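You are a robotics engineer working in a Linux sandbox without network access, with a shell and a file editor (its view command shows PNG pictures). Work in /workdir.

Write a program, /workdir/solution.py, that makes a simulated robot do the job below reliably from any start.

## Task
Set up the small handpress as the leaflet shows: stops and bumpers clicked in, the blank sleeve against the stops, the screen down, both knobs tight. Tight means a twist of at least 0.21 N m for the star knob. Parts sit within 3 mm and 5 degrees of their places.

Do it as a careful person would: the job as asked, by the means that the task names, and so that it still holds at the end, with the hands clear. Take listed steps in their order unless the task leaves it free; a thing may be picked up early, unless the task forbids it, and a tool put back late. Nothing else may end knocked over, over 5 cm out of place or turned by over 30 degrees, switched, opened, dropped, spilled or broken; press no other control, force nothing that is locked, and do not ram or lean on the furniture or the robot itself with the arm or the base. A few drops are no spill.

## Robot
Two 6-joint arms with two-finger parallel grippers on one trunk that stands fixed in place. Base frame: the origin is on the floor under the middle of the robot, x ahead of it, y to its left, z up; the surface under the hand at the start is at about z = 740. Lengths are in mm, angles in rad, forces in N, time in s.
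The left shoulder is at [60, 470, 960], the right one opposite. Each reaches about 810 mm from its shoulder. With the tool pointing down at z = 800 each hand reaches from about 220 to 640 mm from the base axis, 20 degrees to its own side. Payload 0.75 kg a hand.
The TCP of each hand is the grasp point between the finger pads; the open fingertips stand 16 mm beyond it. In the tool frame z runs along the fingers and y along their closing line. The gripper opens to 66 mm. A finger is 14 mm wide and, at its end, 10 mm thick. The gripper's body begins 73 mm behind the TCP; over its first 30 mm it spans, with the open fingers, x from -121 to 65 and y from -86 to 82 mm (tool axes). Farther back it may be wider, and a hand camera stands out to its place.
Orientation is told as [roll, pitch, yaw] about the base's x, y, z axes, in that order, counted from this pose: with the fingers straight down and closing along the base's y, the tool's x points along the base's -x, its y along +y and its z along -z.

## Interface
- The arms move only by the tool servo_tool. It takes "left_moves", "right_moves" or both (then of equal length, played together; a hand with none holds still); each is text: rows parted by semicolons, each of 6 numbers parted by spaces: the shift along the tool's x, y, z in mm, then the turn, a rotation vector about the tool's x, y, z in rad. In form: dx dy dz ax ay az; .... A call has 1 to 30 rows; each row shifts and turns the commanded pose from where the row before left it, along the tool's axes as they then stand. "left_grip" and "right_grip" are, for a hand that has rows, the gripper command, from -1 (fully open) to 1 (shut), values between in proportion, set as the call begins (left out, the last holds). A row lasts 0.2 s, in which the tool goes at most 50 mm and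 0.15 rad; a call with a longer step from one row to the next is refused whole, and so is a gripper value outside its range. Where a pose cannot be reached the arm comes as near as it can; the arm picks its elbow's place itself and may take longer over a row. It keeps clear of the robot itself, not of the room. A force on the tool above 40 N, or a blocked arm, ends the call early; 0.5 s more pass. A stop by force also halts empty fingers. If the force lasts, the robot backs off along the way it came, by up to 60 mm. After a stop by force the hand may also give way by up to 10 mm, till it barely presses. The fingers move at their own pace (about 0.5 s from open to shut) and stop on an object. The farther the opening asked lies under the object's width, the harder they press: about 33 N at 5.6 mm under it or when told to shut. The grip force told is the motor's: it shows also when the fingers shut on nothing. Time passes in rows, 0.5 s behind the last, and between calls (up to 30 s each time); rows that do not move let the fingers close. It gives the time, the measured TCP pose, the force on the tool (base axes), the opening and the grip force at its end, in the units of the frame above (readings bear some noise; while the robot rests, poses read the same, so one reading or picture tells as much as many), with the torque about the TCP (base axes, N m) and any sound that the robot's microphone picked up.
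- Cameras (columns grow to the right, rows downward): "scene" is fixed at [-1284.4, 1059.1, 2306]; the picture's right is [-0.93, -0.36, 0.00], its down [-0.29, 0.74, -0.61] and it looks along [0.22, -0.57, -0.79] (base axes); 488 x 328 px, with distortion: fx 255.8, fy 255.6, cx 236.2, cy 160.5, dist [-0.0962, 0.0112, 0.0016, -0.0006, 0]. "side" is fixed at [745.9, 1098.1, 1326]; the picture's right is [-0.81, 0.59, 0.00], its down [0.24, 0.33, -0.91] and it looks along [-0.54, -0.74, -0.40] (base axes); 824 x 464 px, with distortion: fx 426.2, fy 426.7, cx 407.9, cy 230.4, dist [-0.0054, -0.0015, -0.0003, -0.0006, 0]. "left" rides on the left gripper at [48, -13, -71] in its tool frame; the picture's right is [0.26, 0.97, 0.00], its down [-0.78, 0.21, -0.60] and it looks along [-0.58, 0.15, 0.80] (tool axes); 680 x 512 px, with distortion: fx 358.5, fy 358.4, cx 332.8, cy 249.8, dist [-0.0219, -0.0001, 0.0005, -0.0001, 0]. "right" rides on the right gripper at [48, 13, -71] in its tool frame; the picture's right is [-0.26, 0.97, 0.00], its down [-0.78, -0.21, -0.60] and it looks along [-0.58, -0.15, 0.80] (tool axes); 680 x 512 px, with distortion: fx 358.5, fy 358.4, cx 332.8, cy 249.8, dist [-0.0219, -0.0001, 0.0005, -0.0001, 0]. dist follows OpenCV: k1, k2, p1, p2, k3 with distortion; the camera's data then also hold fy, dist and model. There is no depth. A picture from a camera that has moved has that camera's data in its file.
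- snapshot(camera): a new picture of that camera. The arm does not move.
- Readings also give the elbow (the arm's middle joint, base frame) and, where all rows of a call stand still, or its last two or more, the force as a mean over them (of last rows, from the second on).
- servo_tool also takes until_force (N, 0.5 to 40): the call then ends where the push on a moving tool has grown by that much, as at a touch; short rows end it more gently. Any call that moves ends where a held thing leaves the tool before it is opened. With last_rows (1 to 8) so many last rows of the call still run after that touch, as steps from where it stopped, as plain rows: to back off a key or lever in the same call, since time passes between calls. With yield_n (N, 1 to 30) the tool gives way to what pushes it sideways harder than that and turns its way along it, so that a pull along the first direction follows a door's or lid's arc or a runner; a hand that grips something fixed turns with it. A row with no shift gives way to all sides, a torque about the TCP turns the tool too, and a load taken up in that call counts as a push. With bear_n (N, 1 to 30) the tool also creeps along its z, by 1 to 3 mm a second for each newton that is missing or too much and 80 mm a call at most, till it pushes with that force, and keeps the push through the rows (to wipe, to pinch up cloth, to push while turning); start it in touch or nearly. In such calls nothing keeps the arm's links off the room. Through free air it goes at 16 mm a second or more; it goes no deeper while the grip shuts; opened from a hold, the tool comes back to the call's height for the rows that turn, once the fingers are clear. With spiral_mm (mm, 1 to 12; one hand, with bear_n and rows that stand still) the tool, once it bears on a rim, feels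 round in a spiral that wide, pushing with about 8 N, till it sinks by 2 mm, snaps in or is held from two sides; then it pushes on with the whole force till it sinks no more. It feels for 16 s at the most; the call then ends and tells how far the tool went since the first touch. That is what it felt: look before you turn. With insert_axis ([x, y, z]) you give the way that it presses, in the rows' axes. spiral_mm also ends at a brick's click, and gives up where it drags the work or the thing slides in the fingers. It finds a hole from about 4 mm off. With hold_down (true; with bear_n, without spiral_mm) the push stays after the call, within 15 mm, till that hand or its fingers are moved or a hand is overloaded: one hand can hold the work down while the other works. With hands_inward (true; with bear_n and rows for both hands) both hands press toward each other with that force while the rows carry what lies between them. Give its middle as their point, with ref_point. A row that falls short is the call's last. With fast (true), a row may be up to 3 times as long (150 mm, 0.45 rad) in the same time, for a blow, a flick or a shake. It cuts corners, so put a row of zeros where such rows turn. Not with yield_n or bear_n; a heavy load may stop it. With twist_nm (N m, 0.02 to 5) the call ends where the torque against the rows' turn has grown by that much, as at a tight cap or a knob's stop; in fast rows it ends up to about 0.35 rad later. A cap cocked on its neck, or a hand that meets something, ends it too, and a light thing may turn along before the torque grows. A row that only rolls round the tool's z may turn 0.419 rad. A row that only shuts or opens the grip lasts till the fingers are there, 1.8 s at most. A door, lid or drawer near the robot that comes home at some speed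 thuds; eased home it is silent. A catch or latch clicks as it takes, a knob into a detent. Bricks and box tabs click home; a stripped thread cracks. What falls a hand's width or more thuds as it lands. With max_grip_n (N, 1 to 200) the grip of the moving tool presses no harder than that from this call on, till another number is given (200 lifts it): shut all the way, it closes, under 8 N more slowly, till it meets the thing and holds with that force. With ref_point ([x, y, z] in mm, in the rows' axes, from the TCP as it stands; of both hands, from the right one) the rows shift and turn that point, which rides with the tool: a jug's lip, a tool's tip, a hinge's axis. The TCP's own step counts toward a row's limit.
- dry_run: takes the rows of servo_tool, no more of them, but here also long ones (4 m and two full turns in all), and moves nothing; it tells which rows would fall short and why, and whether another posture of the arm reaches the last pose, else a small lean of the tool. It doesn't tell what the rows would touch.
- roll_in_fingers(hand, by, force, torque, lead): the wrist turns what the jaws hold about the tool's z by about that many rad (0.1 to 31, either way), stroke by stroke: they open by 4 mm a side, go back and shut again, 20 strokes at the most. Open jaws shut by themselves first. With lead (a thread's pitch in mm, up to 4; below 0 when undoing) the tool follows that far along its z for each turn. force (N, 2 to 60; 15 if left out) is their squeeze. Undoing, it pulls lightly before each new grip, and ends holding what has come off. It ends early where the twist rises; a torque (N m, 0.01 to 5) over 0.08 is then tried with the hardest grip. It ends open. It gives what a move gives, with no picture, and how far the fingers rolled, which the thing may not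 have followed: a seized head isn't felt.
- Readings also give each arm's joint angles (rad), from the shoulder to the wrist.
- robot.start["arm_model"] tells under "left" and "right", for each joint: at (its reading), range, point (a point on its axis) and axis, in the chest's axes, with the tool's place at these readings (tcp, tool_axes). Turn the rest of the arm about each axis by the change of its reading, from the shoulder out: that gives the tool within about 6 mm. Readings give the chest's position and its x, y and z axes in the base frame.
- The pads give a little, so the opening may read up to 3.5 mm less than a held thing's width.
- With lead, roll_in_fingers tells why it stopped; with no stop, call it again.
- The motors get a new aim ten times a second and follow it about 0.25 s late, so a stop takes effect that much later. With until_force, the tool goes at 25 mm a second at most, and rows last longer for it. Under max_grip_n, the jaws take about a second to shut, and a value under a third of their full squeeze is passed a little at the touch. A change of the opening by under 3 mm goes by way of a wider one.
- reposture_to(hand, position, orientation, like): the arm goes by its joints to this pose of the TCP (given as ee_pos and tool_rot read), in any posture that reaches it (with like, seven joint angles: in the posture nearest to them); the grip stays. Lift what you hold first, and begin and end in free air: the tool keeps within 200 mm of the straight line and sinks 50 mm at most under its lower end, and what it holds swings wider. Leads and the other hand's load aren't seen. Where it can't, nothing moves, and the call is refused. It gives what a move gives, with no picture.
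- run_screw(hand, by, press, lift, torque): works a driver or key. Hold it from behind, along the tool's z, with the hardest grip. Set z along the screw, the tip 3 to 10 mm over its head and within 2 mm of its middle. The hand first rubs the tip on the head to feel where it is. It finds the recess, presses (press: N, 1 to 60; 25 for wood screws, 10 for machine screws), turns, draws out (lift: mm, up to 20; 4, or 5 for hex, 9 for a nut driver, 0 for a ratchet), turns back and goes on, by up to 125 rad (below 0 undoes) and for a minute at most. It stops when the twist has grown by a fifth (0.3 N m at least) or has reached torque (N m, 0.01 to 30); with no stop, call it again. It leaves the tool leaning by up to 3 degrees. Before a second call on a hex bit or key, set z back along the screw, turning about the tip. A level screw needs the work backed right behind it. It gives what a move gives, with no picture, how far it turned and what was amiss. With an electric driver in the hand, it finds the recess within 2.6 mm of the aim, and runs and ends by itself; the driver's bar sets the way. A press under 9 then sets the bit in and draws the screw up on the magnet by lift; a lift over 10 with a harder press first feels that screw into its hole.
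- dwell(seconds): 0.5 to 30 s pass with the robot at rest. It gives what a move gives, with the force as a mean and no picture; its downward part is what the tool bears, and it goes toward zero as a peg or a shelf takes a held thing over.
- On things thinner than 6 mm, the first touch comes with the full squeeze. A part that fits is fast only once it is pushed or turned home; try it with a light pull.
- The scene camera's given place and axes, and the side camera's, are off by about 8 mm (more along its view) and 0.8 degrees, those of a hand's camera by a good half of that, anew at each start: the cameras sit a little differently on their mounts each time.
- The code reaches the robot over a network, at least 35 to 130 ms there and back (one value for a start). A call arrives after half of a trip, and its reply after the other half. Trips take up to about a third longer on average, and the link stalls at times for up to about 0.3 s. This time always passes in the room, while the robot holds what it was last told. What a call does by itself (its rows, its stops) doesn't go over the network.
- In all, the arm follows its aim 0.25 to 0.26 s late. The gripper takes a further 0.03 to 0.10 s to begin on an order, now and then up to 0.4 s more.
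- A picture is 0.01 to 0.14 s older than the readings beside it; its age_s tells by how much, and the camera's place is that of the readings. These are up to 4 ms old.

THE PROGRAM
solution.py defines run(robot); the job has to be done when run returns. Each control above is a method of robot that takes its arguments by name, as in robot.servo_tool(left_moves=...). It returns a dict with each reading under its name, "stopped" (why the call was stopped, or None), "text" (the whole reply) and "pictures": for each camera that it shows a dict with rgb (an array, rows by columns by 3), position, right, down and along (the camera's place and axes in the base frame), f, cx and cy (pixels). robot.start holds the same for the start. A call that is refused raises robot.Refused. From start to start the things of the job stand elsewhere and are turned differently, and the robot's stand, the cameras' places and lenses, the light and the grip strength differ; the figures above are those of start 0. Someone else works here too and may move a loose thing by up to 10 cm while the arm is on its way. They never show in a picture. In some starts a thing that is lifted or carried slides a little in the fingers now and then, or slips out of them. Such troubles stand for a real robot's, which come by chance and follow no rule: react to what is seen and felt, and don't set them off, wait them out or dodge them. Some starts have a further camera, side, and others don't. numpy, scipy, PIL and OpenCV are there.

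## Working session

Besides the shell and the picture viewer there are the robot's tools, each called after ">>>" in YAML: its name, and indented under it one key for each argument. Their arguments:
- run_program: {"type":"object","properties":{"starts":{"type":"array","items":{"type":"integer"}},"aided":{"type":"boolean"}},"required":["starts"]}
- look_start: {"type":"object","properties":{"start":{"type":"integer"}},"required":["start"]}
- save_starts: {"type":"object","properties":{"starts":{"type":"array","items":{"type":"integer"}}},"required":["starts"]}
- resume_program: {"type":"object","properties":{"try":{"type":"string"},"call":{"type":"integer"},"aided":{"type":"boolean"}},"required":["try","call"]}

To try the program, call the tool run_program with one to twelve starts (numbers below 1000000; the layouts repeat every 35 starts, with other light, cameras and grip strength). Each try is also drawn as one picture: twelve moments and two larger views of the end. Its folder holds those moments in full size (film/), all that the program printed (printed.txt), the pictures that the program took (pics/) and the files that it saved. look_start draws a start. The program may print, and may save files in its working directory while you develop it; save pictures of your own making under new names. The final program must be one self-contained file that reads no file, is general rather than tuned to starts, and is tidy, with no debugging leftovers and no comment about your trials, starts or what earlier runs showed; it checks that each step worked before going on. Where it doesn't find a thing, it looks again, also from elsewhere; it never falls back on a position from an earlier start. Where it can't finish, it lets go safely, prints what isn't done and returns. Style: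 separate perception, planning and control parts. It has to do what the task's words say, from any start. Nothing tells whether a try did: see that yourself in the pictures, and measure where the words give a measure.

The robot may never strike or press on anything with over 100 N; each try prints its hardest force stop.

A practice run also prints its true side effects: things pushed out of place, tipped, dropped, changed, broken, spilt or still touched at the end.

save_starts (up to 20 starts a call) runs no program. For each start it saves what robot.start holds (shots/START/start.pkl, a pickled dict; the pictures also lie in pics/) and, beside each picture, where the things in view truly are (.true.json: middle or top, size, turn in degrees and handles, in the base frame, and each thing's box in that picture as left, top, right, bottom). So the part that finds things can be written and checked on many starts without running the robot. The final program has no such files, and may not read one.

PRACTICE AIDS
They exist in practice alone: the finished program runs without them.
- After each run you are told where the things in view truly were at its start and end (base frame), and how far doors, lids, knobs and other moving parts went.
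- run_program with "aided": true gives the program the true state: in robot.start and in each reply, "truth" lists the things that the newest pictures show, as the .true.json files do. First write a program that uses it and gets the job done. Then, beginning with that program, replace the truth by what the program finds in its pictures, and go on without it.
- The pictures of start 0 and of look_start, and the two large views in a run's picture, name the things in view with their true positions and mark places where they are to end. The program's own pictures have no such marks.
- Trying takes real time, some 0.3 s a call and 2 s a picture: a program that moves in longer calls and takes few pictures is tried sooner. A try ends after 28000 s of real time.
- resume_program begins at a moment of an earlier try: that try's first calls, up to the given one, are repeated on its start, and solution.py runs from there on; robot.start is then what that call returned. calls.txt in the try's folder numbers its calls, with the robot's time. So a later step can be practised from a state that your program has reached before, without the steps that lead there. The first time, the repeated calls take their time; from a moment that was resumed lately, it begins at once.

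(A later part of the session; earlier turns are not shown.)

```bash
cd /workdir; ls; wc -l src/*
```

```text
build.sh
cal
crop.py
ed.py
exp
lg.sh
mont.py
o001_bed.jpg
o002_bed.jpg
o003_bed.jpg
o004_bed.jpg
o005_bed.jpg
o006_bed.jpg
o007_bed.jpg
o008_bed.jpg
o009_bed.jpg
o010_bed.jpg
o011_bed.jpg
o012_bed.jpg
o013_bed.jpg
o014_bed.jpg
o015_bed.jpg
o016_bed.jpg
o017_bed.jpg
o018_bed.jpg
o019_bed.jpg
o020_bed.jpg
o021_bed.jpg
o022_bed.jpg
o023_bed.jpg
o024_bed.jpg
o025_bed.jpg
o026_bed.jpg
o027_bed.jpg
o028_bed.jpg
o029_bed.jpg
o030_bed.jpg
o031_bed.jpg
o032_bed.jpg
o033_bed.jpg
o034_bed.jpg
o035_bed.jpg
o036_bed.jpg
o037_bed.jpg
o038_bed.jpg
o039_bed.jpg
o040_bed.jpg
o041_bed.jpg
o042_bed.jpg
o043_bed.jpg
o044_bed.jpg
o045_bed.jpg
o046_bed.jpg
o047_bed.jpg
o048_bed.jpg
o049_bed.jpg
o050_bed.jpg
o051_bed.jpg
o052_bed.jpg
o053_bed.jpg
o054_bed.jpg
o055_bed.jpg
o056_bed.jpg
o057_bed.jpg
o058_bed.jpg
o059_bed.jpg
o060_bed.jpg
o061_bed.jpg
o062_bed.jpg
o063_bed.jpg
o064_bed.jpg
o065_bed.jpg
o066_bed.jpg
o067_bed.jpg
o068_bed.jpg
o069_bed.jpg
o070_bed.jpg
o071_bed.jpg
o072_bed.jpg
o073_bed.jpg
o074_bed.jpg
o075_bed.jpg
o076_bed.jpg
o077_bed.jpg
o078_bed.jpg
o079_bed.jpg
o080_bed.jpg
o081_bed.jpg
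o082_bed.jpg
o083_bed.jpg
o084_bed.jpg
o085_bed.jpg
o086_bed.jpg
o087_bed.jpg
o088_bed.jpg
o089_bed.jpg
o090_bed.jpg
o091_bed.jpg
o092_bed.jpg
o093_bed.jpg
o094_bed.jpg
o095_bed.jpg
o096_bed.jpg
o097_bed.jpg
o098_bed.jpg
o099_bed.jpg
o100_bed.jpg
o101_bed.jpg
o102_bed.jpg
o103_bed.jpg
o104_bed.jpg
o105_bed.jpg
o106_bed.jpg
o107_bed.jpg
o108_bed.jpg
o109_bed.jpg
o110_bed.jpg
o111_bed.jpg
o112_bed.jpg
o113_bed.jpg
o114_bed.jpg
o115_bed.jpg
o116_bed.jpg
o117_bed.jpg
o118_bed.jpg
o119_bed.jpg
o120_bed.jpg
o121_bed.jpg
o122_bed.jpg
o123_bed.jpg
o124_bed.jpg
o125_bed.jpg
pall.sh
pics
runs
sb.sh
scenes
shots
solution.py
src
src_ctx8
src_ctx9
start0
tr.sh
v
    32 src/00_head.py
   163 src/10_geometry.py
   108 src/20_shapes.py
    34 src/21_hand.py
   179 src/22_parts.py
   186 src/30_view.py
   174 src/31_calib.py
   161 src/33_find.py
   174 src/35_scene.py
   518 src/40_planning.py
   237 src/50_control.py
   192 src/52_moves.py
   108 src/53_scout.py
   193 src/54_hands.py
   314 src/56_fitting.py
   165 src/60_job.py
  2938 total
```

```bash
cd /workdir; rm -f o*_bed.jpg; cat src/00_head.py src/10_geometry.py src/21_hand.py src/22_parts.py
```

```text
"""Set up the sleeve handpress in the order of its leaflet.

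Parts of this file: geometry and kinematics, models of the things, perception,
planning, control, and the steps of the job. Lengths are in mm, angles in rad,
and poses are 4 x 4 matrices in the base frame unless a name says otherwise.
"""
import contextlib
import copy
import functools
import itertools

import cv2
import numpy as np
from scipy import sparse
from scipy.sparse.linalg import spsolve
from scipy.spatial import ConvexHull, cKDTree
from scipy.spatial.transform import Rotation

cv2.setNumThreads(1)

HANDS = ("left", "right")
DEG = np.pi / 180
X, Y, Z = np.eye(3)


class Failure(Exception):
    """A step did not work out."""


TROUBLES = (Failure, ValueError, cv2.error)     # the last two come of pictures that show too little


# ----------------------------------------------------------------------------
# Geometry
# ----------------------------------------------------------------------------

def unit(v):
    v = np.asarray(v, float)
    return v / np.maximum(np.linalg.norm(v, axis=-1, keepdims=True), 1e-12)


def wrap(angle):
    return (angle + np.pi) % (2 * np.pi) - np.pi


def rot(vector):
    return cv2.Rodrigues(np.asarray(vector, float))[0]


def rotvec(R):
    return Rotation.from_matrix(R[:3, :3]).as_rotvec()


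def pose(p=(0, 0, 0), R=None):
    T = np.eye(4)
    T[:3, 3] = p
    if R is not None:
        T[:3, :3] = R
    return T


def level(x, y, z, yaw=0.0):
    return pose((x, y, z), rot(Z * yaw))


def inverse(T):
    return pose(-T[:3, :3].T @ T[:3, 3], T[:3, :3].T)


def carry(T, points):
    return np.asarray(points, float) @ T[:3, :3].T + T[:3, 3]


def shifted(T, shift):
    return pose(T[:3, 3] + shift, T[:3, :3])


def turned(T, vector, point):
    """T turned by a rotation vector about a point."""
    R = rot(vector)
    return pose(point + R @ (T[:3, 3] - point), R @ T[:3, :3])


def nudged(T, twist):
    """T shifted by twist[:3] and turned about its own origin by twist[3:]."""
    return pose(T[:3, 3] + twist[:3], rot(twist[3:]) @ T[:3, :3])


def twist_between(A, B):
    return np.r_[B[:3, 3] - A[:3, 3], rotvec(B[:3, :3] @ A[:3, :3].T)]


def yaw_of(T):
    return np.arctan2(T[1, 0] - T[0, 1], T[0, 0] + T[1, 1])


def tilt_of(T):
    return np.arccos(np.clip(T[2, 2], -1, 1))


def gap(A, B):
    return np.linalg.norm(A[:3, 3] - B[:3, 3])


class Convex:
    """A convex solid: the points with normals @ point <= limits."""

    def __init__(self, corners):
        hull = ConvexHull(corners)
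        planes = np.unique(np.round(hull.equations, 5), axis=0)
        self.normals, self.limits = planes[:, :3], -planes[:, 3]
        self.corners = hull.points[hull.vertices]

    def distance(self, points):
        """Height of points over the nearest face; below zero inside."""
        return (points @ self.normals.T - self.limits).max(-1)

    def hides(self, points, eye, grow=-0.2):
        """Which points does the solid cover, seen from the eye?"""
        start = self.normals @ eye - self.limits - grow
        slope = (points - eye) @ self.normals.T
        cross = -start / np.where(np.abs(slope) < 1e-9, 1e-9, slope)
        enter = np.where(slope <= -1e-9, cross, 0).max(1)
        leave = np.where(slope > -1e-9, cross, 1).min(1)
        return enter < leave


# ----------------------------------------------------------------------------
# Kinematics
# ----------------------------------------------------------------------------

class Chain:
    """A six-joint arm whose last three axes meet in the wrist."""

    JOINTS = [0, 1, 3, 4, 5, 6]

    def __init__(self, model, chest):
        T = np.eye(4)
        axes, points = [], []
        for j in self.JOINTS:
            axis, point = np.array(model["axis"][j]), np.array(model["point"][j])
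            axes.append(T[:3, :3] @ axis)
            points.append(carry(T, point))
            T = T @ turned(np.eye(4), -unit(axis) * model["at"][j], point)
        self.sign = np.sign(axes[0][2])
        self.shoulder = points[1] + chest
        self.upper = (points[2] - points[1]) * [1, 0, 1]
        self.forearm = np.linalg.norm(points[4] - points[2])
        self.hand = np.linalg.norm(carry(T, model["tcp"]) - points[4])
        self.low, self.high = np.array(model["range"])[self.JOINTS].T

    def joints(self, q):
        """Axes and points of the joints, and the tool's pose."""
        R, point, axes, points = np.eye(3), self.shoulder, [], []
        links = (0 * Z, self.upper, self.forearm * Z, 0 * Z, 0 * Z, self.hand * Z)
        for angle, axis, link in zip(q, (self.sign * Z, Y, Y, self.sign * Z, Y, self.sign * Z), links):
            axes.append(R @ axis)
            points.append(point)
            R = R @ rot(axis * angle)
            point = point + R @ link
        return np.array(axes), np.array(points), pose(point, R)

    def forward(self, q):
        return self.joints(q)[2]

    def jacobian(self, q, point):
        """Shift of a point that rides with the tool, and its turn, per joint."""
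        axes, points, _ = self.joints(q)
        return np.c_[np.cross(axes, point - points), axes].T

    def solve(self, T):
        """Joint angles with the elbow up and the wrist bent down, for one pose or many; NaN out of reach."""
        x, y, z = np.moveaxis(T[..., :3, 3] - self.hand * T[..., :3, 2] - self.shoulder, -1, 0)
        upper, kink = np.linalg.norm(self.upper), np.arctan2(self.upper[0], self.upper[2])
        cosine = (x * x + y * y + z * z - upper ** 2 - self.forearm ** 2) / (2 * upper * self.forearm)
        bend, waist = np.arccos(np.where(np.abs(cosine) <= 1, cosine, np.nan)), np.arctan2(y, x)
        lift = (np.arctan2(np.hypot(x, y), z) - kink
                - np.arctan2(self.forearm * np.sin(bend), upper + self.forearm * cosine))
        side = np.stack([-np.sin(waist), np.cos(waist), 0 * waist], -1)
        slope = (lift + bend + kink)[..., None]
        along = np.cross(side, Z) * np.sin(slope) + Z * np.cos(slope)
        M = np.stack([np.cross(side, along), side, along], -2) @ T[..., :3, :3]
        return np.stack([self.sign * waist, lift, bend + kink, self.sign * np.arctan2(M[..., 1, 2], M[..., 0, 2]),
                         np.arccos(np.clip(M[..., 2, 2], -1, 1)),
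                         self.sign * np.arctan2(M[..., 2, 1], -M[..., 2, 0])], -1)


DOWN = np.diag([-1.0, 1.0, -1.0])


def tool_axes(heading, tilt=0.0, roll=0.0):
    """Fingers down, then tilted toward the heading, then rolled about themselves."""
    return rot(Z * heading) @ rot(-Y * tilt) @ DOWN @ rot(Z * roll)


def assembly(parts):
    """One shape made of several, each at its pose."""
    whole = Shape(None)
    for shape, T in parts:
        edges = shape.edges @ T[:3, :3].T
        edges[:, 0] += T[:3, 3]
        whole.edges, whole.sharp = np.r_[whole.edges, edges], np.r_[whole.sharp, shape.sharp]
        whole.solids += [Convex(carry(T, solid.corners)) for solid in shape.solids]
    return whole


# A finger as it looks, and the block that its end needs room for; y is counted outward from the pad.
FINGER = [
    Convex([[-2.4, 0, 16.6], [7.7, 0, 17.6], [-2.4, 2, 16.6], [7.7, 2, 17.6], [-14, 2.5, -15], [17, 1.5, -15],
            [-11, 14, -15], [14, 16, -15]]),
    Convex([[-14, 2.5, -15], [17, 1.5, -15], [-11, 14, -15], [14, 16, -15], [-30, 6, -60], [30, 1, -50],
            [-26, 34, -60], [26, 32, -45], [26, 1, -39]]),
    Convex([[26, 1, -39], [26, 42, -39], [28, 1, -50], [28, 56, -50], [34, 4, -62], [34, 56, -62], [34, 4, -75],
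            [34, 56, -75], [-30, 6, -60], [-30, 6, -75], [-26, 56, -60], [-26, 56, -75], [14, 42, -39]]),
]
FINGER_END = Convex(list(itertools.product((-7, 7), (0, 10), (-15, 16.4))))
# The body of the right hand; that of the left one is its mirror image.
BODY = [Convex(list(itertools.product(*spans))) for spans in (
    ((-36, 36), (-86, 86), (-103, -73)),        # the rail of the fingers
    ((-121, -36), (-25, 25), (-115, -73)),      # the bracket
    ((36, 65), (-2, 28), (-105, -68)),          # the camera
    ((-42, 42), (-40, 40), (-225, -103)))]      # the wrist
# Corners of the line that a finger's silhouette follows in its own camera.
FINGER_LINE = np.array([[-20.13, 4.94, -33.4], [-2.27, -0.02, 16.62], [7.69, 0.36, 18.1], [12.19, 11.91, -5.9]])
FINGERTIP = np.array([0.0, 0.0, 16.4])
FULL_OPENING = 66.0
TRUNK = 168.0   # the robot keeps its hands about this far ahead of its middle


TABLE, BED_HEIGHT = 740.0, 30.0
WORKSPACE = np.array([[220.0, -660.0], [780.0, 660.0]])

# Places on the bed, whose frame lies in the middle of its top with x toward the hinge.
RECESS = (-10.0, 25.0)
STOP_HOLES = [(75.0, 58.5), (-95.0, 58.5), (-146.6, 25.0)]
BUMPER_HOLES = [(-154.0, 89.0), (-154.0, -39.0)]
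STUDS = [(139.0, 73.0), (139.0, -23.0)]
SLOT = (-60.0, -90.0)
NOTCH = (-10.0, -10.5)
SPARE_SPOTS = [(50.0, -85.0), (-148.0, -88.0)]
SCREEN_SEAT = level(-5, 25, 6)
HINGE_TOP, STUD_TOP, STEM = 6.0, 41.0, 8.0


def bed_shape():
    shape = Shape(8).prism(rectangle(-180, 180, -120, 120), -30, 0, foot=False)
    shape.solids.clear()
    shape.solid(rectangle(-180, 180, -120, 120), -30, -9)
    for block in ((-180, -136.5, -120, 120), (116.5, 180, -120, 120), (-137, -30, 50.5, 120), (10, 117, 50.5, 120),
                  (-137, -30, -120, -0.5), (10, 117, -120, -0.5), (-31, 11, 71, 120), (-31, 11, -120, -21)):
        shape.solid(rectangle(*block), -10, 0)
    half = np.array([[-126.5, 25.5], [-20, 25.5], [-20, 46], [20, 46], [20, 25.5], [126.5, 25.5]])
    shape.mark(np.r_[half, -half] + RECESS, 0)
    for hole in STOP_HOLES:
        shape.mark(circle(4, hole, 12), 0).mark(circle(7, hole, 12), 0)
    for hole in BUMPER_HOLES:
        shape.mark(circle(5, hole, 12), 0)
    shape.prism(rectangle(-118, -2, -104, -76), 0, 12).mark(rectangle(-108, -12, -94, -86), 12)
    shape.mark(rectangle(122, 163, -50, 100), HINGE_TOP).solid(rectangle(122, 163, -50, 100), 0, HINGE_TOP)
    shape.solid(rectangle(163, 178, -50, 100), 0, 13)
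    shape.step = 4
    for stud in STUDS:
        shape.prism(circle(3, stud, 12), HINGE_TOP, STUD_TOP, foot=False)
    return shape


def tray_shape():
    shape = Shape(8).prism(rectangle(-170, 170, -128, 128), -8, 0, foot=False)
    shape.prism(rectangle(-150, 90, 96, 112), 0, 12.5).prism(rectangle(18, 38, -50, 70), 0, 10)
    shape.prism(rectangle(111, 139, -46, 74), 0, 19)
    for x in (-85, 85):
        shape.prism(rectangle(x - 6, x + 6, -128, -66), 0, 10)
    return shape


def board_shape():
    shape = Shape(8).prism(rectangle(-170, 170, -130, 130), -8, 0, foot=False)
    for x in (-100, 100):
        shape.prism(rectangle(x - 6, x + 6, -120, 120), 0, 10)
    return shape


def screen_shape():
    shape = Shape(8).prism(rectangle(-160, 160, -80, 80), 0, 20).mark(rectangle(-138, 128, -58, 58), 20)
    shape.solids.clear()
    for bar in ((-160, -138, -80, 80), (128, 160, -80, 80), (-139, 129, 58, 80), (-139, 129, -80, -58)):
        shape.solid(rectangle(*bar), 0, 20)
    shape.solid(rectangle(-139, 129, -59, 59), 0, 1)
    return shape.mark(circle(3.8, (144, 48), 10), 20).mark(circle(3.8, (144, -48), 10), 20)


def peg_shape(head, height, stem):
    shape = Shape(3).lathe([(head, 0), (head, height - 0.8), (head - 0.7, height)], (0, 2))
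    return shape.lathe([(stem - 0.8, -STEM), (stem, 0.8 - STEM), (stem, 0)], (0, 2), 12)


def knob_shape():
    star = circle(14.6 + 1.74 * np.cos(np.arange(36) * np.pi / 3), count=36)
    return Shape(3).prism(star, 11, 23, core=circle(14.6, count=12)).prism(circle(7.5, count=12), 0, 11)


def jaw_shape():
    shape = Shape(3).prism(rectangle(-15, 21.3, -21, 21), 0, 8).prism(rectangle(17.6, 21.3, -21, 21), -8, 0)
    return shape.mark(circle(3.4, count=12), 8)


def squeegee_shape():
    handle = [(3.6, 18), (3.6, 70), (3.1, 71.8), (1.8, 73.1), (0.3, 73.6)]
    return Shape(5).lathe(handle, (0,), 12, (42.1, 5.5)).prism(rectangle(-47, 47, -3, 3), 0, 18)


class Kind:
    """A sort of thing, with its shape.

    Fold is how many turns about its z leave it the same (0: any), drop how far over its seat it may be let go,
    and squeeze the hardest grip that it gets. Rests are the tilts, in degrees, at which it can lie. Colour tells
    by lightness, redness and yellowness whether a spot may belong to it, and sure is the merit that a find needs.
    """

    def __init__(self, name, shape, fold=1, drop=0.0, squeeze=200, rests=(0,), colour=None, sure=0.52):
        self.name, self.shape, self.fold, self.drop, self.squeeze = name, shape, fold, drop, squeeze
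        self.rests, self.colour, self.sure = np.array(rests) * DEG, colour, sure

    def twins(self, T, count=24):
        """The poses that cannot be told from T."""
        count = self.fold or count
        if not self.fold and abs(T[2, 2]) < 0.98:
            T = T @ level(0, 0, 0, np.arctan2(T[2, 1], T[2, 0]))
        return [T @ level(0, 0, 0, 2 * np.pi * k / count) for k in range(count)]

    def alike(self, A, B):
        """Are two poses turned in about the same way?"""
        M = A[:3, :3].T @ B[:3, :3]
        if not self.fold:
            return M[2, 2] > 0.88
        return M[2, 2] + (abs if self.fold == 2 else float)(M[0, 0] + M[1, 1]) > 2.75


def is_red(light, red, yellow):
    return red > 0.35


def is_green(light, red, yellow):
    return red < -0.22


def is_black(light, red, yellow):
    return (light < -0.15) & (red < 0.03) & (yellow < -0.02)


def is_white(light, red, yellow):
    return (light > 0.1) & (red < 0.03) & (yellow < -0.02)


BED = Kind("bed", bed_shape(), sure=0.45)
TRAY = Kind("tray", tray_shape(), sure=0.45)
BOARD = Kind("board", board_shape(), fold=2, sure=0.45)
PLATEN = Kind("platen", Shape(8).prism(rectangle(-126, 126, -25, 25), 0, 9), fold=2, drop=1, colour=is_green)
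STOP = Kind("stop", peg_shape(11, 5, 3.9), fold=0, drop=4, rests=(0, 48, 90, 180), colour=is_red)
BUMPER = Kind("bumper", peg_shape(10, 6, 4.8), fold=0, drop=4, rests=(0, 57, 90, 180), colour=is_black)
SLEEVE = Kind("sleeve", Shape(8).prism(rectangle(-125, 125, -22, 22), 0, 3, foot=False), fold=2, drop=5, squeeze=12,
              colour=is_white)
SCREEN = Kind("screen", screen_shape())
JAW = Kind("jaw", jaw_shape(), drop=3, rests=(0, -14, -28, 180))
KNOB = Kind("knob", knob_shape(), fold=0, rests=(0, 54, 90, 180), colour=is_black)
SQUEEGEE = Kind("squeegee", squeegee_shape(), fold=2, sure=0.38)
JAW_ON_STUD = jaw_shape().prism(circle(3, count=16), 8, 15, foot=False)

# What lies about at first, in the order in which it is sought: how many, and how high over the table.
LOW, ANY_HEIGHT = range(0, 19, 3), range(0, 73, 3)
STOCK = [(SCREEN, 1, [18]), (PLATEN, 1, [18]), (SLEEVE, 1, [18]), (SQUEEGEE, 1, [11]), (TRAY, 1, [0]), (BOARD, 1, [0]),
         (KNOB, 2, LOW), (JAW, 2, LOW), (STOP, 3, LOW), (BUMPER, 2, LOW)]

# The leaflet's steps in their order: each part, and its seat in the bed's frame.
LEAFLET = [(PLATEN, level(*RECESS, -9)),
           *[(STOP, level(*hole, 0)) for hole in STOP_HOLES],
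           *[(BUMPER, level(*hole, 0)) for hole in BUMPER_HOLES],
           (SLEEVE, level(-10.6, 25.5, 0)),
           (SCREEN, SCREEN_SEAT),
           *[(JAW, level(*stud, 26)) for stud in STUDS],
           *[(KNOB, level(*stud, 34)) for stud in STUDS],
           (SQUEEGEE, level(*SLOT, -6))]


class Thing:
    """One thing on the table or in a hand."""

    def __init__(self, kind, T):
        self.kind, self.pose = kind, T
        self.seat = None        # its pose in the bed's frame, once it is fitted
        self.home = T[:3, 3]    # where it was at first
        self.fresh = False      # has it just been sought anew, after a doubt?

    @property
    def shape(self):
        return self.kind.shape

    @property
    def place(self):
        return self.pose[:3, 3]

    def carries(self, other):
        """Does another thing lie over this board?"""
        low, high = self.shape.boxes[:, 0].min(0), self.shape.boxes[:, 1].max(0)
        place = carry(inverse(self.pose), other.place)
        return np.all((low[:2] < place[:2]) & (place[:2] < high[:2]))
```

```bash
cd /workdir; cat src/35_scene.py src/50_control.py
```

```text
# ----------------------------------------------------------------------------
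# Perception: the things on the table
# ----------------------------------------------------------------------------

def fit_in_hand(kind, G, view, rough):
    """The pose of a held thing in the tool's frame, starting from G, and how well the hand's picture confirms it.

    The picture hardly tells a shift along its line of sight; that is inferred where the thing has slid downward.
    """
    own = copy.copy(view)
    own.pose = view.eye.mount
    sight, pivot = unit(FINGERTIP - own.origin), 0.05 if kind.fold else 0.01

    def fitted(start, slack, reaches, penalty):
        T = fit_shape(kind.shape, start, [own], slack, (), reaches, sight)
        return agreement(kind.shape, T, [own])[0] - penalty, T

    first = fitted(G, (2, 2, 2, 0.1, 0.1, 0.2) if rough else (2, 0.3, 2, 0.01, pivot, 0.02), (10, 6, 4, 2, 2), 0.0)
    if first[0] > 0.55 and gap(first[1], G) < 1.5:
        return first[::-1]
    across = unit(np.cross(Y, sight))
    merit, T = max([first] + [
        fitted(shifted(turned(G, angle * Y, FINGERTIP - 4 * Z), way * across), (2, 0.3, 2, 0.01, 0.1, 0.02), (8, 4, 2),
               0.06 + 0.08 * abs(angle) + 0.004 * abs(way))
        for angle in (0, -0.07, 0.07, -0.15, 0.15, -0.35, 0.35, -0.6, 0.6) for way in (0, -3, 3, -6, 6, -10, 10)],
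        key=lambda fit: fit[0])
    down, shift = -view.tool[2, :3], (carry(T @ inverse(G), FINGERTIP) - FINGERTIP) @ across
    slip = shift * (down @ across) / ((down @ across) ** 2 + 0.05)
    if abs(shift) > 1.5 and slip > 2.5:
        merit, T = fitted(shifted(T, min(slip, 7) * (down @ sight) * sight), (2, 0.3, 2, 0.01, 0.05, 0.02), (4, 2), 0)
    return T, merit


class Scene:
    """What is known of the things on the table."""

    def __init__(self):
        self.things = []
        self.bed = None
        self.table, self.tone = TABLE, None     # the table's height, and the middle tones of all on it

    def find_bed(self, relief):
        """Make a first find of the bed. Returns its pose."""
        self.tone = np.median(relief.tones(TABLE + 10).reshape(-1, 3), 0)
        poses = search(BED, relief, [], Ground([], TABLE), self.tone, [0])
        if not poses:
            raise Failure("the bed of the press is not to be seen")
        return level(*poses[0][:3, 3], yaw_of(poses[0]))

    def set_bed(self, T):
        self.bed, self.table = Thing(BED, T), T[2, 3] - BED_HEIGHT
        self.things[:] = [self.bed]

    def take_stock(self, relief, anywhere=False):
        """Seek the things that are not known yet. Returns the kinds of which some are still missing."""
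        for kind, count, rises in STOCK:
            count -= len(self.all(kind))
            if count:
                hints = [level(*carry(platen.pose, side * 97 * Y)[:2], self.table + 8, yaw_of(platen.pose))
                         for platen in self.all(PLATEN) for side in (1, -1) if kind is BOARD]
                rises = ANY_HEIGHT if anywhere and max(rises) else rises
                poses = search(kind, relief, self.things, Ground(self.things, self.table), self.tone, rises, count, hints)
                self.things += [Thing(kind, T) for T in poses]
        return [kind for kind, count, _ in STOCK if len(self.all(kind)) < count]

    def apart_from(self, thing):
        """All things but one, and but those that ride on it."""
        return [other for other in self.things
                if other is not thing and (thing is not self.bed or other.seat is None)]

    def put(self, thing, T):
        """Note where a thing is; the bed and the tray take along what lies on them."""
        if thing is self.bed:
            self.move_bed(level(*T[:3, 3], yaw_of(T)))
        elif thing.kind is TRAY:
            change = level(*T[:2, 3], thing.place[2], yaw_of(T)) @ inverse(thing.pose)
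            for other in list(filter(thing.carries, self.things)):
                other.pose = change @ other.pose
        else:
            thing.pose = T

    def looks(self, thing):
        """The kind of a thing; the bed's takes in the parts that are fitted to it."""
        if thing is not self.bed:
            return thing.kind
        fitted = [(other.shape, other.seat) for other in self.things if other.seat is not None]
        return Kind(BED.name, assembly([(BED.shape, np.eye(4)), *fitted]), sure=BED.sure)

    def recognise(self, thing, views, hints):
        """Try some guesses at where a thing is. Returns whether one of them holds."""
        kind = self.looks(thing)
        if kind is KNOB:
            hints = [T @ level(0, 0, 0, yaw * DEG) for T in hints for yaw in (0, 20, 40)]
        merit, T = max((judge(kind, T, views, self.apart_from(thing)) for T in hints), key=lambda fit: fit[0])
        log("  recognise", thing.kind.name, "%.2f" % merit, twist_between(hints[0], T) * [1, 1, 1, 57, 57, 57])
        if merit > kind.sure:
            self.put(thing, T)
        return merit > kind.sure

    def seek(self, thing, views, low, high, hints):
        """Seek a thing between two corners on the table. Returns whether it is found."""
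        known = self.apart_from(thing)
        relief = Relief(views, np.maximum(low, WORKSPACE[0]), np.minimum(high, WORKSPACE[1]),
                        [other for other in known if other.kind is SQUEEGEE])
        rises = [0] if thing.kind in (BED, TRAY, BOARD) else ANY_HEIGHT
        poses = search(self.looks(thing), relief, known, Ground(known, self.table), self.tone, rises, 1, hints)
        if poses:
            self.put(thing, poses[0])
        return bool(poses)

    def all(self, kind):
        return [thing for thing in self.things if thing.kind is kind]

    def loose(self, kind):
        return [thing for thing in self.all(kind) if thing.seat is None]

    def others(self, thing):
        """The shapes that may hide a thing."""
        return [(other.shape, other.pose) for other in self.things
                if other is not thing and gap(other.pose, thing.pose) < 320]

    def refit(self, thing, views, slack, reaches=(10, 6, 4, 2, 2)):
        """Move a thing onto its edges in some views. Returns how well it then agrees with them."""
        others = self.others(thing)
        thing.pose = fit_shape(thing.shape, thing.pose, views, slack, others, reaches)
        return agreement(thing.shape, thing.pose, views, others)[0]

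    def refit_resting(self, thing, views):
        """Refit a thing that can only have slid or turned on what it lies on. Returns how well it is confirmed."""
        smooth = thing.kind in (STOP, BUMPER) and abs(thing.pose[2, 2]) > 0.98
        self.refit(thing, views, (3, 3, 0.15, 0.003, 0.003, 0.001 if smooth else 0.06))
        return confirmation(thing.shape, thing.pose, views, self.others(thing))

    def move_bed(self, T):
        self.bed.pose = T
        for thing in self.things:
            if thing.seat is not None:
                thing.pose = T @ thing.seat

    def refit_bed(self, views):
        """Find the bed anew in some views, since it slides rather easily. Returns False if they speak against it."""
        bed, before = self.bed, self.bed.pose
        bed.pose = level(*bed.place[:2], self.table + BED_HEIGHT, yaw_of(bed.pose))
        score = self.refit(bed, views, (2.5, 2.5, 0.7, 0.002, 0.002, 0.017), (8, 5, 3, 2))
        log("  bed", twist_between(before, bed.pose) * [1, 1, 1, 57, 57, 57], "%.2f" % score)
        self.move_bed(bed.pose if score > 0.4 else before)
        return score > 0.4 or agreement(bed.shape, before, views, self.others(bed))[1] < 80

    def anchor(self, view):
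        """Correct the pose of a view, so that it shows the bed just where that is taken to be."""
        bed = self.bed
        seen = fit_shape(bed.shape, bed.pose, [view], (1, 1, 1, 0.003, 0.003, 0.004), self.others(bed), (4, 2, 2))
        log("   anchor", twist_between(bed.pose, seen) * [1, 1, 1, 57, 57, 57])
        view.pose = bed.pose @ inverse(seen) @ view.pose

    def find_stud(self, near, views):
        """The foot of the free part of a stud, going by the jaw that sits on it, and how well the views agree."""
        jaw = min(self.all(JAW), key=lambda thing: gap(thing.pose, near))
        others = [pair for pair in self.others(jaw) if pair[0] is not BED.shape]
        fits = [fit_shape(JAW_ON_STUD, shifted(jaw.pose, (x, y, 0)), views, (3, 3, 0.05, 0.005, 0.005, 0.06), others,
                          (10, 6, 4, 2, 2)) for x, y in ((0, 0), *circle(3.5, count=6))]
        score, T = max(((agreement(JAW_ON_STUD, T, views, others)[0], T) for T in fits), key=lambda pair: pair[0])
        log("   stud", twist_between(jaw.pose, T) * [1, 1, 1, 57, 57, 57], "%.2f" % score)
        return carry(T, 8 * Z), score

    def miss(self, thing, seat):
        """The twist from a seat to a thing's pose, along the bed's axes."""
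        local = inverse(self.bed.pose) @ thing.pose
        twist = min((twist_between(seat, twin) for twin in thing.kind.twins(local)), key=lambda t: t[3:] @ t[3:])
        return twist * [1, 1, 1, 1, 1, bool(thing.kind.fold)]

    def settle(self, thing, seat):
        """Note a thing as fitted to the bed."""
        thing.seat, thing.pose = seat, self.bed.pose @ seat
# ----------------------------------------------------------------------------
# Control: the arms
# ----------------------------------------------------------------------------

SUBSETS = np.array(list(itertools.product((0.0, 1.0), repeat=6))[1:])


class Arm:
    """What an arm reads, and where its motors were last told to go."""

    JERK = np.array([1.4, 2.2, 2.8, 2.8, 2.8, 2.4]) * 1e-3  # scatter of where a joint comes to rest
    SAG = np.array([0, -19, -7, 2, 0, 0]) * 1e-3            # aim less angle, in the middle of the play
    STIFFNESS = np.array([100, 350, 350, 25, 60, 20]) * 1e3  # N mm per rad

    def __init__(self, name, start):
        self.name = name
        self.side = 1 if name == "left" else -1
        self.chain = Chain(start["arm_model"][name], np.array(start["chest position"]))
        self.read(start)
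        self.eye = Eye(self.chain, start["pictures"][name], self.q)
        self.aim = self.q.copy()
        self.play = np.array([1.2, 13, 5, 2, 3, 2]) * 1e-3     # lag of a joint behind its aim, from friction
        self.sag = self.SAG.copy()
        self.lean = np.zeros(6)     # the side of the play on which each joint is
        self.astray = False         # is the record of the aim in doubt?
        self.held, self.grasp, self.style = None, None, None    # a thing, its pose in the tool's frame, its Grasp
        self.source = None          # where that thing lay before
        self.shunned = []           # joint angles near which something has gone wrong

    def refined(self, q, told):
        """The joint readings, made finer by a reading of the tool's pose."""
        weight = np.array([10, 10, 10, 2000, 2000, 2000.0])
        rows = self.chain.jacobian(q, told[:3, 3]) * weight[:, None]
        miss = twist_between(self.chain.forward(q), told) * weight
        return q + np.linalg.solve(rows.T @ rows + np.eye(6) * 2e5, rows.T @ miss)

    def read(self, reply):
        axes = Rotation.from_euler("xyz", reply[self.name + "_tool_rot"]).as_matrix() @ DOWN
        q = np.array(reply[self.name + "_joint angles"])[Chain.JOINTS]
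        self.q = self.refined(q, pose(reply[self.name + "_ee_pos"], axes))
        self.opening = reply[self.name + "_gripper_width"]
        self.squeeze = reply[self.name + "_finger_force"]
        self.force = np.array(reply.get(self.name + "_mean force", reply[self.name + "_wrist_force"]))
        self.torque = np.array(reply[self.name + "_ft_torque"])

    @property
    def tool(self):
        return self.eye.tool(self.q)

    def is_empty(self):
        """Have the fingers lost what they held?"""
        return self.opening < 0.45 * self.style.width

    def reach(self, T, margin=0.0):
        """The joint readings at which the tool truly has a pose, and whether they are allowed."""
        q = self.chain.solve(T) - self.eye.offsets
        low = np.maximum(self.chain.low + 0.05, [-4, -4, 0.56, -4, 0.15, -4]) + margin
        return q, np.all((q > low) & (q < self.chain.high - [0.05, 0, 0.05, 0.05, 0.05, 0.05] - margin), -1)

    def solve(self, T, margin=0.0):
        q, allowed = self.reach(T, margin)
        return q if allowed else None

    def aims(self, path):
        """Aims that lead the joints along a path in spite of their friction."""
        aims, before = [], self.q
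        for q in path:
            self.lean = np.where(np.abs(q - before) > 3e-4, np.sign(q - before), self.lean)
            aims.append(q + self.sag + self.lean * self.play)
            before = q
        return aims

    def rates(self, point):
        """Shift of a point of the tool, and the tool's turn, per joint."""
        return self.chain.jacobian(self.q + self.eye.offsets, carry(self.tool, point))

    def load(self, force, point):
        """How far the aims must lie beyond the joints for a point of the tool to exert a force."""
        return force @ self.rates(point)[:3] / self.STIFFNESS

    def trim(self, T, point, lever, height=1.0):
        """The joint steps that bring a point of the tool nearest to where it is at pose T, and the error now.

        Joints move in little jerks, so those with a long lever are spared for small errors.
        Turns count at the given lever, errors along the shoulder's arc with the weight height.
        """
        rows, weight = self.rates(point), np.diag([1.0, 1.0, 1.0, lever, lever, lever])
        arc = unit(rows[:3, 1])
        weight[:3, :3] -= (1 - height) * np.outer(arc, arc)
        miss = weight @ np.r_[carry(T, point) - carry(self.tool, point), twist_between(self.tool, T)[3:]]
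        rows = weight @ rows * SUBSETS[:, None]
        steps = np.linalg.solve(rows.swapaxes(1, 2) @ rows + 300 * np.eye(6), (miss @ rows)[..., None])[..., 0]
        costs = (np.sum((np.einsum("nij,nj->ni", rows, steps) - miss) ** 2, 1)
                 + 0.6 * np.sum((rows * self.JERK) ** 2, (1, 2)) + 300 * np.sum(steps ** 2, 1))
        return steps[costs.argmin()], np.linalg.norm(miss)

    def learn(self, before):
        """After a move through free air: where does the play lie now?"""
        lag = self.aim - self.q
        surprise = ((self.q - before) * self.lean > 0.002) * (lag - self.lean * self.play - self.sag)
        self.play = np.clip(self.play + 0.12 * self.lean * np.clip(surprise, -0.008, 0.008), 0, 0.03)
        sag = np.clip(self.sag + 0.3 * np.clip(surprise, -0.015, 0.015), lag - self.play - 0.007,
                      lag + self.play + 0.007)
        self.sag = np.clip(sag, self.SAG - 0.018, self.SAG + 0.018)


class Rig:
    """Both arms, and the calls that move them."""

    ROW_SHIFT, ROW_TURN, ROWS = 48.0, 0.145, 30

    def __init__(self, robot):
        self.robot = robot
        self.sounds = []
        self.left, self.right = self.arms = [Arm(name, robot.start) for name in HANDS]
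        for arm in self.arms:
            self.sync(arm)

    def other(self, arm):
        return self.right if arm is self.left else self.left

    def call(self, control, **arguments):
        try:
            return getattr(self.robot, control)(**arguments)
        except self.robot.Refused as refusal:
            for arm in self.arms:
                arm.aim, arm.astray = arm.q + arm.sag, True
            raise Failure(f"the robot refused a move ({refusal})") from None

    def heard(self, sound):
        return any(sound in line for line in self.sounds)

    def take_in(self, reply):
        for arm in self.arms:
            arm.read(reply)
            if arm.held:
                arm.held.pose = arm.tool @ arm.grasp
        self.reply = reply
        self.sounds += [line for line in reply["text"].splitlines() if line.startswith("heard")]
        return reply["stopped"]

    def sync(self, arm):
        """Tie the record of an arm's aim to its true command again, without moving it."""
        arm.aim, arm.lean, arm.astray = arm.q + arm.sag, np.zeros(6), False
        T = arm.chain.forward(arm.aim)
        angles = Rotation.from_matrix(T[:3, :3] @ DOWN).as_euler("xyz")
        with contextlib.suppress(Failure):
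            self.take_in(self.call("reposture_to", hand=arm.name, position=T[:3, 3].tolist(),
                                   orientation=angles.tolist(), like=np.insert(arm.q, 2, 0).tolist()))

    def send(self, aims, openings=None, **options):
        """Play joint aims, one list for each arm that moves. Returns why it stopped early, if it did."""
        arms = list(aims)
        steps = [[arm.aim for arm in arms]]
        for goals in zip(*aims.values()):
            starts = steps[-1]
            twists = np.array([twist_between(arm.chain.forward(a), arm.chain.forward(b))
                               for arm, a, b in zip(arms, starts, goals)])
            count = int(max(np.linalg.norm(twists[:, :3], axis=1).max() / self.ROW_SHIFT,
                            np.linalg.norm(twists[:, 3:], axis=1).max() / self.ROW_TURN) * 1.02) + 1
            steps += [[a + (b - a) * (i + 1) / count for a, b in zip(starts, goals)] for i in range(count)]
        for first in range(0, len(steps) - 1, self.ROWS):
            chunk, call = steps[first:first + self.ROWS + 1], dict(options)
            for k, arm in enumerate(arms):
                poses = [arm.chain.forward(step[k]) for step in chunk]
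                rows = [inverse(a) @ b for a, b in zip(poses, poses[1:])]
                call[arm.name + "_moves"] = ";".join(
                    " ".join(f"{x:.6f}" for x in (*row[:3, 3], *rotvec(row))) for row in rows)
                arm.aim = chunk[-1][k]
                if openings and arm in openings:
                    call[arm.name + "_grip"] = float(np.clip(1 - 2 * openings[arm] / FULL_OPENING, -1, 1))
            stopped = self.take_in(self.call("servo_tool", **call))
            if stopped:
                for arm in arms:
                    arm.aim, arm.lean, arm.astray = arm.q + arm.sag, np.zeros(6), True
            for arm in arms:
                if arm.held and arm.is_empty():
                    lost, arm.held = arm.held, None
                    raise Failure(f"the {lost.kind.name} slipped from the fingers")
            if stopped and "left the tool" in stopped:
                raise Failure("the fingers lost their hold")
            if stopped:
                return stopped
        return None

    def follow(self, paths, openings=None, rest=0, **options):
        """Move through free air along paths of joint readings."""
        for arm in paths:
            if arm.astray:
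                self.sync(arm)
        length = max(map(len, paths.values())) + rest
        before = {arm: arm.q for arm in paths}
        aims = {arm: arm.aims(list(path) + [path[-1]] * (length - len(path))) for arm, path in paths.items()}
        stopped = self.send(aims, openings, **options)
        for arm, path in paths.items():
            if not stopped and np.abs(arm.q - path[-1]).max() > 0.04:
                stopped = self.send({arm: [arm.aim] * 3})
            if np.abs(arm.q - path[-1]).max() > 0.07:
                stopped, arm.astray = stopped or "held back", True
            if not stopped:
                arm.learn(before[arm])
        return stopped

    def nudge(self, arm, step):
        """Move joints by small steps. A step too small to overcome their sticking starts from farther back."""
        before, arm.lean = arm.q, np.sign(step)
        short = (step != 0) & (np.abs(step) < 1.5 * arm.JERK)
        goal = arm.q + step + arm.sag + arm.lean * arm.play
        back = np.where(short, arm.q + arm.sag - arm.lean * (arm.play + 3 * arm.JERK), goal)
        self.send({arm: [back, back, goal] if short.any() else [goal]})
        arm.learn(before)

    def settle(self, arm, T, point=FINGERTIP, tolerance=0.8, lever=50.0, height=1.0, tries=5):
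        """Correct the tool's pose till a point of it is where it belongs. Returns the error left."""
        for attempt in range(tries + 1):
            step, error = arm.trim(T, point, lever, height)
            if error < tolerance or attempt == tries:
                return error
            self.nudge(arm, step)

    def sweep(self, arm, goal, pace=1.0, start=None):
        """A straight path of the joints, in as few rows as the pace allows."""
        start = arm.q if start is None else start
        poses = [arm.chain.forward(q) for q in np.linspace(start, goal, 7)]
        twists = np.array([twist_between(a, b) for a, b in zip(poses, poses[1:])])
        rows = 6 * max(np.linalg.norm(twists[:, :3], axis=1).max() / self.ROW_SHIFT,
                       np.linalg.norm(twists[:, 3:], axis=1).max() / self.ROW_TURN)
        return list(np.linspace(start, goal, int(1.08 * rows / pace) + 2)[1:])

    def look(self, arm):
        picture = self.robot.snapshot(camera=arm.name)["pictures"][arm.name]
        arm.q = arm.refined(arm.q, camera_pose(picture) @ inverse(arm.eye.told_mount))
        if arm.held:
            arm.held.pose = arm.tool @ arm.grasp
        return View(arm.eye, picture, arm.q, arm.opening)
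```

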